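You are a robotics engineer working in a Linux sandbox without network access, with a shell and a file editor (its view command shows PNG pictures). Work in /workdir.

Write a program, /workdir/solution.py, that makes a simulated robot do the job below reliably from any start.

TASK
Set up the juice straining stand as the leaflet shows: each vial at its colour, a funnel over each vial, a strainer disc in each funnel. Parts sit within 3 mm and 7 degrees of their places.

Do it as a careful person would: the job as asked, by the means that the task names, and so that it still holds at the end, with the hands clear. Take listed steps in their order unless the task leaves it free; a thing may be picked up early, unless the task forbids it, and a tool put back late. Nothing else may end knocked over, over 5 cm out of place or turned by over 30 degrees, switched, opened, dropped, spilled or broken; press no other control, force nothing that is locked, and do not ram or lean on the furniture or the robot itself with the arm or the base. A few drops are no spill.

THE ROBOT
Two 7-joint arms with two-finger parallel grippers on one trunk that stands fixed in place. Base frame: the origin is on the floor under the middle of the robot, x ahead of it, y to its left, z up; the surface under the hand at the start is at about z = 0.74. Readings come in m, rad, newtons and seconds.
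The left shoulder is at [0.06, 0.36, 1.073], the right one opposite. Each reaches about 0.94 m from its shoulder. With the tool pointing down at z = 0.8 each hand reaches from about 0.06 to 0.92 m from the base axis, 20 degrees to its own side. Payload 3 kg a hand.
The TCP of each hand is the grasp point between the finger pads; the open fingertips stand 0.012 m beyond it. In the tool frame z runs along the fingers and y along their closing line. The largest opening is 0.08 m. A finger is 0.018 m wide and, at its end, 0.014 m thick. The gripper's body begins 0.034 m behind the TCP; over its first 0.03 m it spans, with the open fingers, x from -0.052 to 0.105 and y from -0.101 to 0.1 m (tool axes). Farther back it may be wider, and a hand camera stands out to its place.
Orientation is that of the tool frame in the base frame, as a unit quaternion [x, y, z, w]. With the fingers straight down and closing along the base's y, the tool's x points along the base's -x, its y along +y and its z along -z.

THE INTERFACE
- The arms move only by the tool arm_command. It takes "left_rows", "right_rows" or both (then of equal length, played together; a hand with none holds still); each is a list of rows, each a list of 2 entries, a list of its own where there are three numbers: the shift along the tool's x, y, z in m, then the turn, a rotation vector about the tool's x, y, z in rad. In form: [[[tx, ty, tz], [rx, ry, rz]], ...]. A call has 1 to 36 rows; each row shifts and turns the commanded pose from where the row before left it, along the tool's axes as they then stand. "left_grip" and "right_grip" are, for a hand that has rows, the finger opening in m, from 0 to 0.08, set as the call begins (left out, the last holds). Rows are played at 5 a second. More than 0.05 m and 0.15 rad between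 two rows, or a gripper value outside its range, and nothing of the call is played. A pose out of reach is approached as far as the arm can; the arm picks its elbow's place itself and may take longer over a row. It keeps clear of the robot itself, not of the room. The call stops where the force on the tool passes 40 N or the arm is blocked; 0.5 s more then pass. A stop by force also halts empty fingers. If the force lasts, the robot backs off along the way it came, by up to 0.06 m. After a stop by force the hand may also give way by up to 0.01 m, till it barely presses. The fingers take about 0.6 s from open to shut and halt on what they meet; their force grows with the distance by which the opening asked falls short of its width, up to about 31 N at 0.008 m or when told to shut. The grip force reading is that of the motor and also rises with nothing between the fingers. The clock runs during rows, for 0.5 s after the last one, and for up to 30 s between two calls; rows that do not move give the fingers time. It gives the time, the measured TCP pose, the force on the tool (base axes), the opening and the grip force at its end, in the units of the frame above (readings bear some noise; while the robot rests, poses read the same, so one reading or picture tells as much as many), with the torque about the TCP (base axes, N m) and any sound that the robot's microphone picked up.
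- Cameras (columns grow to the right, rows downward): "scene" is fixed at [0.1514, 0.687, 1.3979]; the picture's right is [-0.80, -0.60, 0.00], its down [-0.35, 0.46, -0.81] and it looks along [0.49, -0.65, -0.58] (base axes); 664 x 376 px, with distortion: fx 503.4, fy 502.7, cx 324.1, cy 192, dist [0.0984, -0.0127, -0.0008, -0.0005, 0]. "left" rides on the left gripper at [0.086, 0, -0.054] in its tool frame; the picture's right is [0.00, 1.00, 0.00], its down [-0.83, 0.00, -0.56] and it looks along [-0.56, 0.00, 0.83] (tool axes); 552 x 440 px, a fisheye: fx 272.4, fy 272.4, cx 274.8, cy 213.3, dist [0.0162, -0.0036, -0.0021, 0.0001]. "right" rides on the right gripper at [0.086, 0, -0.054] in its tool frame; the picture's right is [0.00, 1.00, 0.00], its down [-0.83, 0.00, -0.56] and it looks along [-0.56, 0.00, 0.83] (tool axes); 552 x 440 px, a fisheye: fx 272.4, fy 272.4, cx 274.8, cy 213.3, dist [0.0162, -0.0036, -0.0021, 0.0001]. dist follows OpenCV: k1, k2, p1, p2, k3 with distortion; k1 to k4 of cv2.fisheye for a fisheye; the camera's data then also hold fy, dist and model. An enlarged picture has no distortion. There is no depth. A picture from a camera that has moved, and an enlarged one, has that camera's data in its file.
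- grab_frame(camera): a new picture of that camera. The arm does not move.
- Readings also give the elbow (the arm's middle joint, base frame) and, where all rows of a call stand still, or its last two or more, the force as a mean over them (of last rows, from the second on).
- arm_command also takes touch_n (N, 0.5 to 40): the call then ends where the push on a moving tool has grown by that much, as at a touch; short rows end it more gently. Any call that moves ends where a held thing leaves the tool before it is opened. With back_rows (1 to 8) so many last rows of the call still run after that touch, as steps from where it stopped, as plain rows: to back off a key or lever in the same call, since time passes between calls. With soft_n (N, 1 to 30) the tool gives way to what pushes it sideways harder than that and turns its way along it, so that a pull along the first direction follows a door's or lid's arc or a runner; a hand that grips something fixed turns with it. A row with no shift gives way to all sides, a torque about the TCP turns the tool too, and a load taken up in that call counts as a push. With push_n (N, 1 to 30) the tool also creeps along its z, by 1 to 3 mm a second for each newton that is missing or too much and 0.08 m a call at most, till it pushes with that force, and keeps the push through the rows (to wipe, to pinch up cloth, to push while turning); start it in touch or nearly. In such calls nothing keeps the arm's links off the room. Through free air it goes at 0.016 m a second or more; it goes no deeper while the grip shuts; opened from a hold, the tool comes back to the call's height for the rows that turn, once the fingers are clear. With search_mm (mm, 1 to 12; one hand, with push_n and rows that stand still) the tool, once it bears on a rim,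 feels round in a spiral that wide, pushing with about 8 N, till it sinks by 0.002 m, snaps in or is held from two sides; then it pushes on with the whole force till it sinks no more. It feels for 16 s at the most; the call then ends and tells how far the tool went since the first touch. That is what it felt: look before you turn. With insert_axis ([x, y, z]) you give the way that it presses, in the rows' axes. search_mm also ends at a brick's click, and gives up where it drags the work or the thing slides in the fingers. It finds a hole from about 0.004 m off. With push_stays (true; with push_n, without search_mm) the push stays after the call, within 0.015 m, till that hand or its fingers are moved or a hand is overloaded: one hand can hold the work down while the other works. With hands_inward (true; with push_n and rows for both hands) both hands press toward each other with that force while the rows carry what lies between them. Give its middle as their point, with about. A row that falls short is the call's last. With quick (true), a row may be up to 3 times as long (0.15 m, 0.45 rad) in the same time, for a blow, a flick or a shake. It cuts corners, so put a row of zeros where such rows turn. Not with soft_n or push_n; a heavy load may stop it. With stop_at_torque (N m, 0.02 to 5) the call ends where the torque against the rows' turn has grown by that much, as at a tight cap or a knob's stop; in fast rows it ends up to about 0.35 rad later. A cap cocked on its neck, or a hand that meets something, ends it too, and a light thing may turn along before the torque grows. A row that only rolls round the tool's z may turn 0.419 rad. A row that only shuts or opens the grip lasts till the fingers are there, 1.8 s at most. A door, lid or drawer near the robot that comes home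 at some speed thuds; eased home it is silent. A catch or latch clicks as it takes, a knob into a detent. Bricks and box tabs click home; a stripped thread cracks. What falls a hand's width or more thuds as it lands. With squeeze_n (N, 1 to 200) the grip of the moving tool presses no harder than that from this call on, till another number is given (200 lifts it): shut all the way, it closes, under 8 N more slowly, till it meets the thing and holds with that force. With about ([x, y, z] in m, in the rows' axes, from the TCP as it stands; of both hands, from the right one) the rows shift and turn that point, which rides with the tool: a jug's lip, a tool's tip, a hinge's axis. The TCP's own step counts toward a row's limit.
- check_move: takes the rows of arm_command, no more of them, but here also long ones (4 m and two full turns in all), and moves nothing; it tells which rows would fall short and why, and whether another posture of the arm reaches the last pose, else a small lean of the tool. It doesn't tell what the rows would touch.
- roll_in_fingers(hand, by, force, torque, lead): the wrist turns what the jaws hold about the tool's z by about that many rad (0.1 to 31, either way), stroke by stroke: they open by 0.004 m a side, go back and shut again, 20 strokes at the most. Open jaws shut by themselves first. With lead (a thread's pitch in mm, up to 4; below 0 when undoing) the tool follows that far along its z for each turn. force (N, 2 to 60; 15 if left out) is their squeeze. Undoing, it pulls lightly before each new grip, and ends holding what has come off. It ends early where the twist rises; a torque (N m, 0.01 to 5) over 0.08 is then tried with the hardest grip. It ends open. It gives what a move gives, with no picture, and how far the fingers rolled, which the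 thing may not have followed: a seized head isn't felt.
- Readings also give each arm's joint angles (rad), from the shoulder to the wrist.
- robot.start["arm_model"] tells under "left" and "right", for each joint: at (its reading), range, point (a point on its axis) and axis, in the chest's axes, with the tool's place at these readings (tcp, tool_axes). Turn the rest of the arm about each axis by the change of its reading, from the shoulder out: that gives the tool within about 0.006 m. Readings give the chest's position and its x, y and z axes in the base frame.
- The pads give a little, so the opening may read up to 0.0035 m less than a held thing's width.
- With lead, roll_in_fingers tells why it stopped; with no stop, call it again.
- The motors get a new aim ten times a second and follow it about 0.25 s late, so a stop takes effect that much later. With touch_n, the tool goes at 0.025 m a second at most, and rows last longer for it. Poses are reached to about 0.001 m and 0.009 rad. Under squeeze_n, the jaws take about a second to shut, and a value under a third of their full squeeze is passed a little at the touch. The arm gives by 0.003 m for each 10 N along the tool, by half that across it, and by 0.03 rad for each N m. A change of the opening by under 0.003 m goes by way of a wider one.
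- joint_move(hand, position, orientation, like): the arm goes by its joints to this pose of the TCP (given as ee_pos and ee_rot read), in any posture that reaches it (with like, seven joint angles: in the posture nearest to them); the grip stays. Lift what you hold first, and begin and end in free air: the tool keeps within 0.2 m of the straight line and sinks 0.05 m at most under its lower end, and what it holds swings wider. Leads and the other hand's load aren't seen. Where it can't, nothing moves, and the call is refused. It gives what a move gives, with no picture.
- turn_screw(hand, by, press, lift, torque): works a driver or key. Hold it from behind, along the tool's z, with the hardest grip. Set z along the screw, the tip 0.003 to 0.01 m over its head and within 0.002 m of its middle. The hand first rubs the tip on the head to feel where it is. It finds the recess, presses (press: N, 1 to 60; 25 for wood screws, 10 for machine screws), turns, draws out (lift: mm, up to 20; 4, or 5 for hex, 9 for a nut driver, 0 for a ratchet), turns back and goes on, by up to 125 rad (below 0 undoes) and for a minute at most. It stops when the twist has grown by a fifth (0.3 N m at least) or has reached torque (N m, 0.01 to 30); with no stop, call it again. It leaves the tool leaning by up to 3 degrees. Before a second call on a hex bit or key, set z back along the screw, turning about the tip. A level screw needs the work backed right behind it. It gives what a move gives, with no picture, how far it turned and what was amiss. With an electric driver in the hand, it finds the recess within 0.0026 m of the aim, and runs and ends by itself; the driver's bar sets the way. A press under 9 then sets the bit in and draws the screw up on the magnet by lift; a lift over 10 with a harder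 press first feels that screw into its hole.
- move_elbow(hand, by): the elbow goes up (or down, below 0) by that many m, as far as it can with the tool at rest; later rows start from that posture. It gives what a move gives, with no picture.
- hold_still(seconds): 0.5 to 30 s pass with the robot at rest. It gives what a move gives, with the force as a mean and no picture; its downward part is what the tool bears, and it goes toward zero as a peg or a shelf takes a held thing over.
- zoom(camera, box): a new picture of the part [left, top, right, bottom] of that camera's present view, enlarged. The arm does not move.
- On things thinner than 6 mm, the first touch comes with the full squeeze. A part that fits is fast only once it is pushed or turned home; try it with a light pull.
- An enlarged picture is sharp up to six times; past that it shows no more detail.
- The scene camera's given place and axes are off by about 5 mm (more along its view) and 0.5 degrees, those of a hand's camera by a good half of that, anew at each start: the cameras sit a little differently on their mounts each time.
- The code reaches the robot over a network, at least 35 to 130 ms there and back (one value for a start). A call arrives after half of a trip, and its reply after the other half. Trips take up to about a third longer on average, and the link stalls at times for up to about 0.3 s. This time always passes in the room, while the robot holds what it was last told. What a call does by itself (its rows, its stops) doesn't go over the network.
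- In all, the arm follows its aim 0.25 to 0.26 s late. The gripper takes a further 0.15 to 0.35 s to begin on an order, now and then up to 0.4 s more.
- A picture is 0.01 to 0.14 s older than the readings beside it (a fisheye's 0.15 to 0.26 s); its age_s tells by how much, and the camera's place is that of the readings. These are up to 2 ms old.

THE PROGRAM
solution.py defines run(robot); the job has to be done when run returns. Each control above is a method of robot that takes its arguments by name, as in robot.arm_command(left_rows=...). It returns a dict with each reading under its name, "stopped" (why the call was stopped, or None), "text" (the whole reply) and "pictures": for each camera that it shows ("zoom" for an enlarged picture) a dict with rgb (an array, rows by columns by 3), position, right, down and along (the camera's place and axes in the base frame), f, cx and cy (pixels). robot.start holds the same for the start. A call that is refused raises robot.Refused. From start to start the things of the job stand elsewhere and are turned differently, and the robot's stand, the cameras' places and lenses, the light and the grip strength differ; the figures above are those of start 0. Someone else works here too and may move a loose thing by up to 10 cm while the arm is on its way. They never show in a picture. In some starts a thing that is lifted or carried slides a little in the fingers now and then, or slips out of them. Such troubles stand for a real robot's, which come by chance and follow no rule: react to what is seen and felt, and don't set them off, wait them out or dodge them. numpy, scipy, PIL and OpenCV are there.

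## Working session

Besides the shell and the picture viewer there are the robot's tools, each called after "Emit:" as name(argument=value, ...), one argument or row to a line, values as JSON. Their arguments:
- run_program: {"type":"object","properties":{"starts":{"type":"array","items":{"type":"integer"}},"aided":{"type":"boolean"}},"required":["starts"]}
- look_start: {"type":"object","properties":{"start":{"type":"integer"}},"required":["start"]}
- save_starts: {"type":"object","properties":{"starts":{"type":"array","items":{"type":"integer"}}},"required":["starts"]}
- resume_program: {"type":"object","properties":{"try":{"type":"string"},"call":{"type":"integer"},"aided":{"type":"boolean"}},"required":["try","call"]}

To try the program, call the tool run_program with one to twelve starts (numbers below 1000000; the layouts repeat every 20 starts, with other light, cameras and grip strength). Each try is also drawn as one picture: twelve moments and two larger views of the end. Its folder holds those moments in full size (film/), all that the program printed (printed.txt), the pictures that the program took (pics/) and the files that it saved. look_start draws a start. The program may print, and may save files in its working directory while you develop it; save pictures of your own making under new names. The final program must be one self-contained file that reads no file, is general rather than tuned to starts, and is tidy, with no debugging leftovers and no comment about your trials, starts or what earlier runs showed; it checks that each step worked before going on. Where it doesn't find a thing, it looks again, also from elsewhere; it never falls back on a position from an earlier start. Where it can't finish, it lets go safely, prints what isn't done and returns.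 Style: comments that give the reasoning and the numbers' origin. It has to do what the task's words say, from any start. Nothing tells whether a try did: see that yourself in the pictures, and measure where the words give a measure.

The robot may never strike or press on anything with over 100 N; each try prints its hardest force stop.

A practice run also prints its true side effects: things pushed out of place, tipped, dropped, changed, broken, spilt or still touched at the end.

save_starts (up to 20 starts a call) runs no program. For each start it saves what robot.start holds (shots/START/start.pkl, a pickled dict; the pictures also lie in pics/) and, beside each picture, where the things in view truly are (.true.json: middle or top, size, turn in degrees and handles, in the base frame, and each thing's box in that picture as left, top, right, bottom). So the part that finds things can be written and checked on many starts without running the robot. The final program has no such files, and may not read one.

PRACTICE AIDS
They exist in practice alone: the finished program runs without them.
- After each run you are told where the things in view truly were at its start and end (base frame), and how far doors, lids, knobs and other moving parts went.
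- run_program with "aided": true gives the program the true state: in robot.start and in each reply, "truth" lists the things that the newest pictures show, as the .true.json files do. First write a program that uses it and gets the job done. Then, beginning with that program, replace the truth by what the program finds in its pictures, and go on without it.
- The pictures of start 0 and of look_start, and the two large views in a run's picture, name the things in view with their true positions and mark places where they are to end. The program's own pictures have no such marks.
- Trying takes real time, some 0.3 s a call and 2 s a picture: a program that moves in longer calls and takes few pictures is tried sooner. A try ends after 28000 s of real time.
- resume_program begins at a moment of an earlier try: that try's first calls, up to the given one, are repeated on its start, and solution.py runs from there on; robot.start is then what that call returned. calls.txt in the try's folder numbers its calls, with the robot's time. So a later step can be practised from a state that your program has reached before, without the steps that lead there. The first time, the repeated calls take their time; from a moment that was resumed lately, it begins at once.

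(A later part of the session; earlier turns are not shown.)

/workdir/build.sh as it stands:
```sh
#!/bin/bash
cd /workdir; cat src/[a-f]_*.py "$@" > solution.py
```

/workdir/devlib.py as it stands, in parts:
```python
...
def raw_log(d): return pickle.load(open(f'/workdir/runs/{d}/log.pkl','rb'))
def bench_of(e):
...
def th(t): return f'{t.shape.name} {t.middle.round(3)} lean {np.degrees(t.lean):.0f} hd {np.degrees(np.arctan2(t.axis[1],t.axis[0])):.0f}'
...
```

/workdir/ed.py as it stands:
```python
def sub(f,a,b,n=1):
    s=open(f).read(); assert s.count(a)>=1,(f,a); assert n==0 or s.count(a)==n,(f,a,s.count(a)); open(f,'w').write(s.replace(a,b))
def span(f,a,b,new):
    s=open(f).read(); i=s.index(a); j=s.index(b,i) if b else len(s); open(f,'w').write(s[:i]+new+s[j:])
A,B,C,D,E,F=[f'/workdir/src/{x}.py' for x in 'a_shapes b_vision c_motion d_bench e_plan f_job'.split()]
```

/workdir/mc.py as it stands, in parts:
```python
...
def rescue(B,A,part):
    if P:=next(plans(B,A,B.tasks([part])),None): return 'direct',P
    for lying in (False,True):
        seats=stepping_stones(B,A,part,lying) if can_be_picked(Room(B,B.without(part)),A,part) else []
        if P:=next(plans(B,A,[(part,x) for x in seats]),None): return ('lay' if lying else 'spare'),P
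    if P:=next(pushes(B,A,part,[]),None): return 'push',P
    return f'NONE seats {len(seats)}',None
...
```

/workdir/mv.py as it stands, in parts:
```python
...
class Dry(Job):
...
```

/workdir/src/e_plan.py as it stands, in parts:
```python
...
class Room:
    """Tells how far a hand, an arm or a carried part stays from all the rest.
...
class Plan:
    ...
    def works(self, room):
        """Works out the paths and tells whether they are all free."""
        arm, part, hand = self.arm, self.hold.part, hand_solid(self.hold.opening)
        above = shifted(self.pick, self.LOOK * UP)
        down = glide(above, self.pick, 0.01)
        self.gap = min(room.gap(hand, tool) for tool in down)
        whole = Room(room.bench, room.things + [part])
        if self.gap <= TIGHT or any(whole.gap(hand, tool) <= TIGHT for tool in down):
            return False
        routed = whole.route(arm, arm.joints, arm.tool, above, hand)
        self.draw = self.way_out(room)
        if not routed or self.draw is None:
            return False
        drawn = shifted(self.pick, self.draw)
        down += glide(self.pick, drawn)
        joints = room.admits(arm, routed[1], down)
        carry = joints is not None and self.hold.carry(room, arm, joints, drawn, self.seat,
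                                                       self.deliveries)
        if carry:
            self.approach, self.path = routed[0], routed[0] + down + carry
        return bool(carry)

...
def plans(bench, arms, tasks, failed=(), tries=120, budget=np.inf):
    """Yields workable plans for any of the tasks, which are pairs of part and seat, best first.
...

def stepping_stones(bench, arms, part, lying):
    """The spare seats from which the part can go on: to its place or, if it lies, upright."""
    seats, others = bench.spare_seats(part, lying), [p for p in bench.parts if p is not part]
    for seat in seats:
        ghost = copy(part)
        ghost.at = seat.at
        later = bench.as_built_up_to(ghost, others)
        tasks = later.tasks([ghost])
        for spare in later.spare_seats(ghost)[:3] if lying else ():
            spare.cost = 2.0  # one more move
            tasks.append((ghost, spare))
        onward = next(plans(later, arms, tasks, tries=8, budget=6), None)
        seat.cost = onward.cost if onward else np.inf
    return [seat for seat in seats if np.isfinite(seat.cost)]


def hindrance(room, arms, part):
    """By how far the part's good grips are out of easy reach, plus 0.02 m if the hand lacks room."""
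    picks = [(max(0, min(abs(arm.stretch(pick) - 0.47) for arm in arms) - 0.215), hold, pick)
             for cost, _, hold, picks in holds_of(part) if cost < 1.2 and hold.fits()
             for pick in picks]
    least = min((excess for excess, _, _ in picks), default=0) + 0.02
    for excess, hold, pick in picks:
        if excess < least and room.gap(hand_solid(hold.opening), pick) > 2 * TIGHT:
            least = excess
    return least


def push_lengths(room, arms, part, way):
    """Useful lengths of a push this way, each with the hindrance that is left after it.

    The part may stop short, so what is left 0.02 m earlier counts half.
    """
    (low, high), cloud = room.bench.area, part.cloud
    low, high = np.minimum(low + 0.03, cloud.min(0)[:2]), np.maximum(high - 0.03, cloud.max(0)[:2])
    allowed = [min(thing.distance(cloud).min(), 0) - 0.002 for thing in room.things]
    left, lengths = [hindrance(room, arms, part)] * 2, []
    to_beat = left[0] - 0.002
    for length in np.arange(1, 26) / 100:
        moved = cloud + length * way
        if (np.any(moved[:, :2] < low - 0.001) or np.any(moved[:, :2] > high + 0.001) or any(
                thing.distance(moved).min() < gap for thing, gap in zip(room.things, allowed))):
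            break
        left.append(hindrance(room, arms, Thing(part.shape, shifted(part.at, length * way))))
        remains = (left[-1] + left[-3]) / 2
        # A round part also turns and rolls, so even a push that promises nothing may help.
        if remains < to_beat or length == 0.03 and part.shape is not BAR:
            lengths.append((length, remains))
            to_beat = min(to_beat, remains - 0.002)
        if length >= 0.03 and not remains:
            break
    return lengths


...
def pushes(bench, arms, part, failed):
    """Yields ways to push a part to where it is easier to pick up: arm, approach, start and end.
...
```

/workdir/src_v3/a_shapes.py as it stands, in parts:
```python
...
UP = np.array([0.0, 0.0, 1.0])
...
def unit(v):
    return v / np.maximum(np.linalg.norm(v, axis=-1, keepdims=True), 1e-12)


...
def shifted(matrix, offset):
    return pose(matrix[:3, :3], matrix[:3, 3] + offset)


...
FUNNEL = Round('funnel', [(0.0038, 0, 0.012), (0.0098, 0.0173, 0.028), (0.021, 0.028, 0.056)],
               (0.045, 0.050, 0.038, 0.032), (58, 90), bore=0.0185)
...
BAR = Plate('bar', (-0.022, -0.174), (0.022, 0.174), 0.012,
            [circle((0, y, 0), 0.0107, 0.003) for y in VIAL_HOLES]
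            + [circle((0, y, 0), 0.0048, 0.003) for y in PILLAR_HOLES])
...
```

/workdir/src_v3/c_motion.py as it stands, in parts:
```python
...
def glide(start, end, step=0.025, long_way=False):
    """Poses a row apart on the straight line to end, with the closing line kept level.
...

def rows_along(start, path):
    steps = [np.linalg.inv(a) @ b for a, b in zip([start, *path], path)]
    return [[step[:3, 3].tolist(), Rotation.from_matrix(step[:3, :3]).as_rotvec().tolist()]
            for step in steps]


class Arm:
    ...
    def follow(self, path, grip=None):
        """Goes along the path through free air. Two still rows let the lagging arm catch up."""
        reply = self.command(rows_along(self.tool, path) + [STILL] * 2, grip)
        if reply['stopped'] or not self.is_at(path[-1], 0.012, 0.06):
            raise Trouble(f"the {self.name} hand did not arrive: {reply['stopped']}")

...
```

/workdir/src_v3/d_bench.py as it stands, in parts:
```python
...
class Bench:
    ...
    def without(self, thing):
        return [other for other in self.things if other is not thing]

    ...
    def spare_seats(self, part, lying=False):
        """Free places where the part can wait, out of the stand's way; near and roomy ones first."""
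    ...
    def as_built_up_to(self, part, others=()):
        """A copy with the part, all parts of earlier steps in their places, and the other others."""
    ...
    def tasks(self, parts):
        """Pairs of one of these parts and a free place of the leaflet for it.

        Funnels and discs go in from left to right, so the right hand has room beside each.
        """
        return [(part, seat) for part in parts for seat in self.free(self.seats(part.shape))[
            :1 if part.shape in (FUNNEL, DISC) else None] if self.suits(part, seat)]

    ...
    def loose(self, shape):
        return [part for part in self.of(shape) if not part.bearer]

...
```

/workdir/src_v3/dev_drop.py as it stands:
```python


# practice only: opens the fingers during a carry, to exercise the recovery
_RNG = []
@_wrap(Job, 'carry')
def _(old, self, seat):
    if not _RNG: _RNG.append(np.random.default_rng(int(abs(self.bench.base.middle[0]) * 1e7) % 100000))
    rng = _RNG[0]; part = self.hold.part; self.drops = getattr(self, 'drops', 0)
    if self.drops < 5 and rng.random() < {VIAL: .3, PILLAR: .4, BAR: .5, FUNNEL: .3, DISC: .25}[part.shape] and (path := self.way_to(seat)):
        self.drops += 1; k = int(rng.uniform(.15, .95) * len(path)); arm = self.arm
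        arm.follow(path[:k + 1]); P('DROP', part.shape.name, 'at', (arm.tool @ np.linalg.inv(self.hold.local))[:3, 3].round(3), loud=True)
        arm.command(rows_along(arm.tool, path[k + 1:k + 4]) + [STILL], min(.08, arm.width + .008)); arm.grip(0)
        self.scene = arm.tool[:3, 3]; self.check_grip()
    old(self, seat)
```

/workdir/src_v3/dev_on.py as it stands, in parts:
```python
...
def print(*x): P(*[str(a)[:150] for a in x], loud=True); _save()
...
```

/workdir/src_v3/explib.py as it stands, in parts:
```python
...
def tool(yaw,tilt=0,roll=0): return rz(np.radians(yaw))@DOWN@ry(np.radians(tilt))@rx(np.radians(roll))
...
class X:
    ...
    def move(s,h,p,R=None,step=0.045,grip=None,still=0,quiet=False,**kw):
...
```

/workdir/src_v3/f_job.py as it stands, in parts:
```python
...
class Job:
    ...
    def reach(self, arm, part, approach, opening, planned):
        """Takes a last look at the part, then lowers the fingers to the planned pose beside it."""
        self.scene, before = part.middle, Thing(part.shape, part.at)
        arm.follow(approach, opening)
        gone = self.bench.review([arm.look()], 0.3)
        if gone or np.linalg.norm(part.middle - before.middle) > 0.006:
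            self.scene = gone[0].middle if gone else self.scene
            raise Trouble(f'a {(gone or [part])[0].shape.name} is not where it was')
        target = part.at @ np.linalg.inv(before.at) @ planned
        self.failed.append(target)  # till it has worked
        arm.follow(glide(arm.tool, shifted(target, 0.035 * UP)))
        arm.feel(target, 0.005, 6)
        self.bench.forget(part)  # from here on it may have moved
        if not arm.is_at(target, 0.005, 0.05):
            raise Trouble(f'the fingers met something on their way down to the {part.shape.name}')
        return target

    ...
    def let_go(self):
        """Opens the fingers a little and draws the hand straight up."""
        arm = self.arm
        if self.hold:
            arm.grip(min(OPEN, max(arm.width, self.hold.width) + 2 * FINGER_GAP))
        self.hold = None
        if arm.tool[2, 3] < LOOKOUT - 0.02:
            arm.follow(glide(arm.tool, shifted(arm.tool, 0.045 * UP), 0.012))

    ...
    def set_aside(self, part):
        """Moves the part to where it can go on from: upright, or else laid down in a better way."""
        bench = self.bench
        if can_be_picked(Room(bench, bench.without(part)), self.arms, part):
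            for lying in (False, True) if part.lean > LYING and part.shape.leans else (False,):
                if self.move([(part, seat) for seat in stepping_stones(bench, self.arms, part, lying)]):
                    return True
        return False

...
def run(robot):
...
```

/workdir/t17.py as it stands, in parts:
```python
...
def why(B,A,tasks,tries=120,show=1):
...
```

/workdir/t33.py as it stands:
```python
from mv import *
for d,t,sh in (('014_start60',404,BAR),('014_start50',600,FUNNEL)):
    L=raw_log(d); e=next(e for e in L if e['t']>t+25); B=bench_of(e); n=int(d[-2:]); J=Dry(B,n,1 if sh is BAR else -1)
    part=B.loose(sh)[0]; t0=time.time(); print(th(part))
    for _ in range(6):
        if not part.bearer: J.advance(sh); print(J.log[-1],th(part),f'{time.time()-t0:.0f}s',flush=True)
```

```bash
cd /workdir; export OMP_NUM_THREADS=1 OPENBLAS_NUM_THREADS=1; cat > t35.py <<'EOF'
from mv import *
from t17 import why
import cProfile,pstats
L=raw_log('014_start50'); e=next(e for e in L if e['t']>625); B=bench_of(e); J=Dry(B,50,-1); A=J.arms
part=B.loose(FUNNEL)[0]; print(th(part)); room=Room(B,B.without(part))
if sys.argv[1]=='a':
    why(B,A,B.tasks([part]))
    t=time.time(); S=stepping_stones(B,A,part,False); print(len(S),time.time()-t); why(B,A,[(part,x) for x in S])
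    t=time.time(); S=stepping_stones(B,A,part,True); print(len(S),time.time()-t); why(B,A,[(part,x) for x in S])
else:
    cProfile.run('P=next(pushes(B,A,part,[]))','/tmp/p.out'); pstats.Stats('/tmp/p.out').sort_stats('cumtime').print_stats(12)
EOF
(timeout 560 python t35.py b | cut -c1-150 | tail -20 > /tmp/o1.txt &); timeout 560 python t35.py a; cat /tmp/o1.txt
```

```text
funnel [ 0.88  -0.159  0.761] lean 90 hd 114
   {} 4s []
5 1.7038686275482178
   {} 6s []
20 374.4212601184845
   {'way_out': 120} 48s []
         12462720 function calls in 67.074 seconds

   Ordered by: cumulative time
   List reduced from 174 to 12 due to restriction <12>

   ncalls  tottime  percall  cumtime  percall filename:lineno(function)
        1    0.000    0.000   67.074   67.074 {built-in method builtins.exec}
        1    0.002    0.002   67.074   67.074 <string>:1(<module>)
        2    0.252    0.126   67.072   33.536 /workdir/solution.py:1664(pushes)
        1    0.000    0.000   67.072   67.072 {built-in method builtins.next}
       12    0.039    0.003   32.077    2.673 /workdir/solution.py:1620(push_lengths)
      206    0.396    0.002   31.588    0.153 /workdir/solution.py:1608(hindrance)
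   201648   13.115    0.000   25.455    0.000 /workdir/solution.py:107(distance)
    17292    2.619    0.000   24.503    0.001 /workdir/solution.py:1646(push_starts)
   178190    4.428    0.000   21.194    0.000 /workdir/solution.py:1459(holds_of)
    22574    2.707    0.000   10.339    0.000 /workdir/solution.py:1333(gap)
   806592   10.056    0.000   10.056    0.000 /workdir/solution.py:110(<genexpr>)
    18188    0.309    0.000    8.367    0.000 /workdir/solution.py:1351(cost)
```

```bash
cd /workdir; cat > e5.py <<'EOF'
from ed import *
sub(C,'''def rows_along(start, path):''','''def withdrawn(tool, length):
    """The pose so far up, but square to the closing line, so that open fingers slide off a part."""
    return shifted(tool, length * unit(UP - tool[2, 1] * tool[:3, 1]))


def rows_along(start, path):''')
sub(E,"        above = shifted(self.pick, self.LOOK * UP)\n","        above = withdrawn(self.pick, self.LOOK)\n")
sub(F,"arm.follow(glide(arm.tool, shifted(target, 0.035 * UP)))","arm.follow(glide(arm.tool, withdrawn(target, 0.035)))")
sub(F,"arm.follow(glide(arm.tool, shifted(arm.tool, 0.045 * UP), 0.012))","arm.follow(glide(arm.tool, withdrawn(arm.tool, 0.045), 0.012))")
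sub(F,'"""Opens the fingers a little and draws the hand straight up."""','"""Opens the fingers a little and draws the hand up."""')
span(E,'def stepping_stones','def hindrance','''def stepping_stones(bench, arms, part, lying):
    """Yields spare seats from which the part can go on: to its place or, if it lies, upright."""
    others = [other for other in bench.parts if other is not part]
    for seat in bench.spare_seats(part, lying):
        ghost = copy(part)
        ghost.at = seat.at
        later = bench.as_built_up_to(ghost, others)
        tasks = later.tasks([ghost])
        for spare in later.spare_seats(ghost)[:3] if lying else ():
            spare.cost = 2.0  # one more move
            tasks.append((ghost, spare))
        if onward := next(plans(later, arms, tasks, tries=8, budget=6), None):
            seat.cost = onward.cost
            yield seat


''')
sub(F,'''                if self.move([(part, seat) for seat in stepping_stones(bench, self.arms, part, lying)]):
                    return True
''','''                seats = stepping_stones(bench, self.arms, part, lying)
                while some := list(islice(seats, 8)):  # it takes long to work them all out
                    if self.move([(part, seat) for seat in some]):
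                        return True
''')
sub(E,"    for length in np.arange(1, 26) / 100:\n","    for length in np.arange(1, 26 if part.shape is BAR else 9) / 100:\n")
sub(E,"        # A round part also turns and rolls, so even a push that promises nothing may help.\n","")
sub(E,'''    The part may stop short, so what is left 0.02 m earlier counts half.
''','''    The part may stop short, so what is left 0.02 m earlier counts half. A round part turns and
    rolls, so it is not pushed far, and even a push that promises nothing may help.
''')
EOF
python e5.py; ./build.sh; sed -i 's/seats=stepping_stones(B,A,part,lying) if/seats=list(stepping_stones(B,A,part,lying)) if/' mc.py; export OMP_NUM_THREADS=1 OPENBLAS_NUM_THREADS=1; (python mv.py bar 0 0 40 > /tmp/mv_bar.txt 2>&1 &) ; timeout 560 python t33.py; cat /tmp/mv_bar.txt
```

```text
bar [0.871 0.267 0.752] lean 0 hd 128
push[-65.  -1.]-165/35 bar [0.811 0.266 0.752] lean 0 hd 128 25s
seat bar [0.709 0.05  0.836] lean 0 hd 37 25s
funnel [ 0.88  -0.159  0.761] lean 90 hd 114
lay funnel [ 0.799 -0.109  0.758] lean 58 hd 90 229s
seat funnel [ 0.658 -0.012  0.836] lean 0 hd -38 240s
FAIL 0 L0 bar [0.913 0.151 0.752] lean 0 hd -91  27s
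ok   1 L1 bar [ 0.285 -0.082  0.752] lean 0 hd -146 seat 0s
ok   2 L2 bar [0.466 0.201 0.752] lean 0 hd -123 push[-4. 85.]18/0 seat 20s
ok   3 L3 bar [ 0.481 -0.087  0.752] lean 0 hd -111 seat 0s
ok   4 L4 bar [0.515 0.156 0.752] lean 0 hd -104 push[ 5. 95.]-3/0 seat 25s
ok   5 L5 bar [0.429 0.161 0.752] lean 0 hd -160 seat 0s
ok   6 L6 bar [0.461 0.17  0.752] lean 0 hd 83 push[11. 84.]-7/0 seat 25s
ok   7 L7 bar [0.48  0.221 0.752] lean 0 hd 74 seat 0s
ok   8 L8 bar [0.441 0.122 0.752] lean 0 hd 90 seat 0s
ok   9 L9 bar [0.484 0.145 0.752] lean 0 hd -99 seat 0s
ok   10 L10 bar [0.566 0.215 0.752] lean 0 hd 64 push[-0. 75.]0/0 seat 27s
ok   11 L11 bar [0.576 0.091 0.752] lean 0 hd -88 push[  2. 155.]-1/0 seat 22s
ok   12 L12 bar [0.499 0.111 0.752] lean 0 hd -131 push[ -11. -124.]-5/0 seat 28s
ok   13 L13 bar [0.766 0.225 0.752] lean 0 hd -55 push[ 2. 75.]178/12 seat 37s
ok   14 L14 bar [0.358 0.053 0.752] lean 0 hd -136 seat 0s
ok   15 L15 bar [0.578 0.152 0.752] lean 0 hd -103 push[  6. 145.]-2/-12 seat 25s
```

```bash
cd /workdir; export OMP_NUM_THREADS=1 OPENBLAS_NUM_THREADS=1; rm -rf /tmp/mc; mkdir /tmp/mc; cp solution.py devlib.py mc.py mv.py truth.py montage.py /tmp/mc/; cd /tmp/mc; 
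nohup sh -c 'python mv.py disc 0 0 40 > /tmp/mv_disc0.txt; python mv.py vial 0 0 30 > /tmp/mv_vial0.txt;  python mv.py pillar 0 0 20 > /tmp/mv_pillar0.txt; python mv.py funnel 0 0 40 > /tmp/mv_funnel0.txt; python mv.py funnel 1 0 40 > /tmp/mv_funnel1.txt' > /tmp/mc/err1 2>&1 &
cd /workdir; ./build.sh src/dev_on.py src/dev_drop.py; sed -i 's/self.drops < 5/self.drops < 3/' solution.py; grep -n "self.drops <" solution.py
```

```text
2273:    if self.drops < 3 and rng.random() < {VIAL: .3, PILLAR: .4, BAR: .5, FUNNEL: .3, DISC: .25}[part.shape] and (path := self.way_to(seat)):
```

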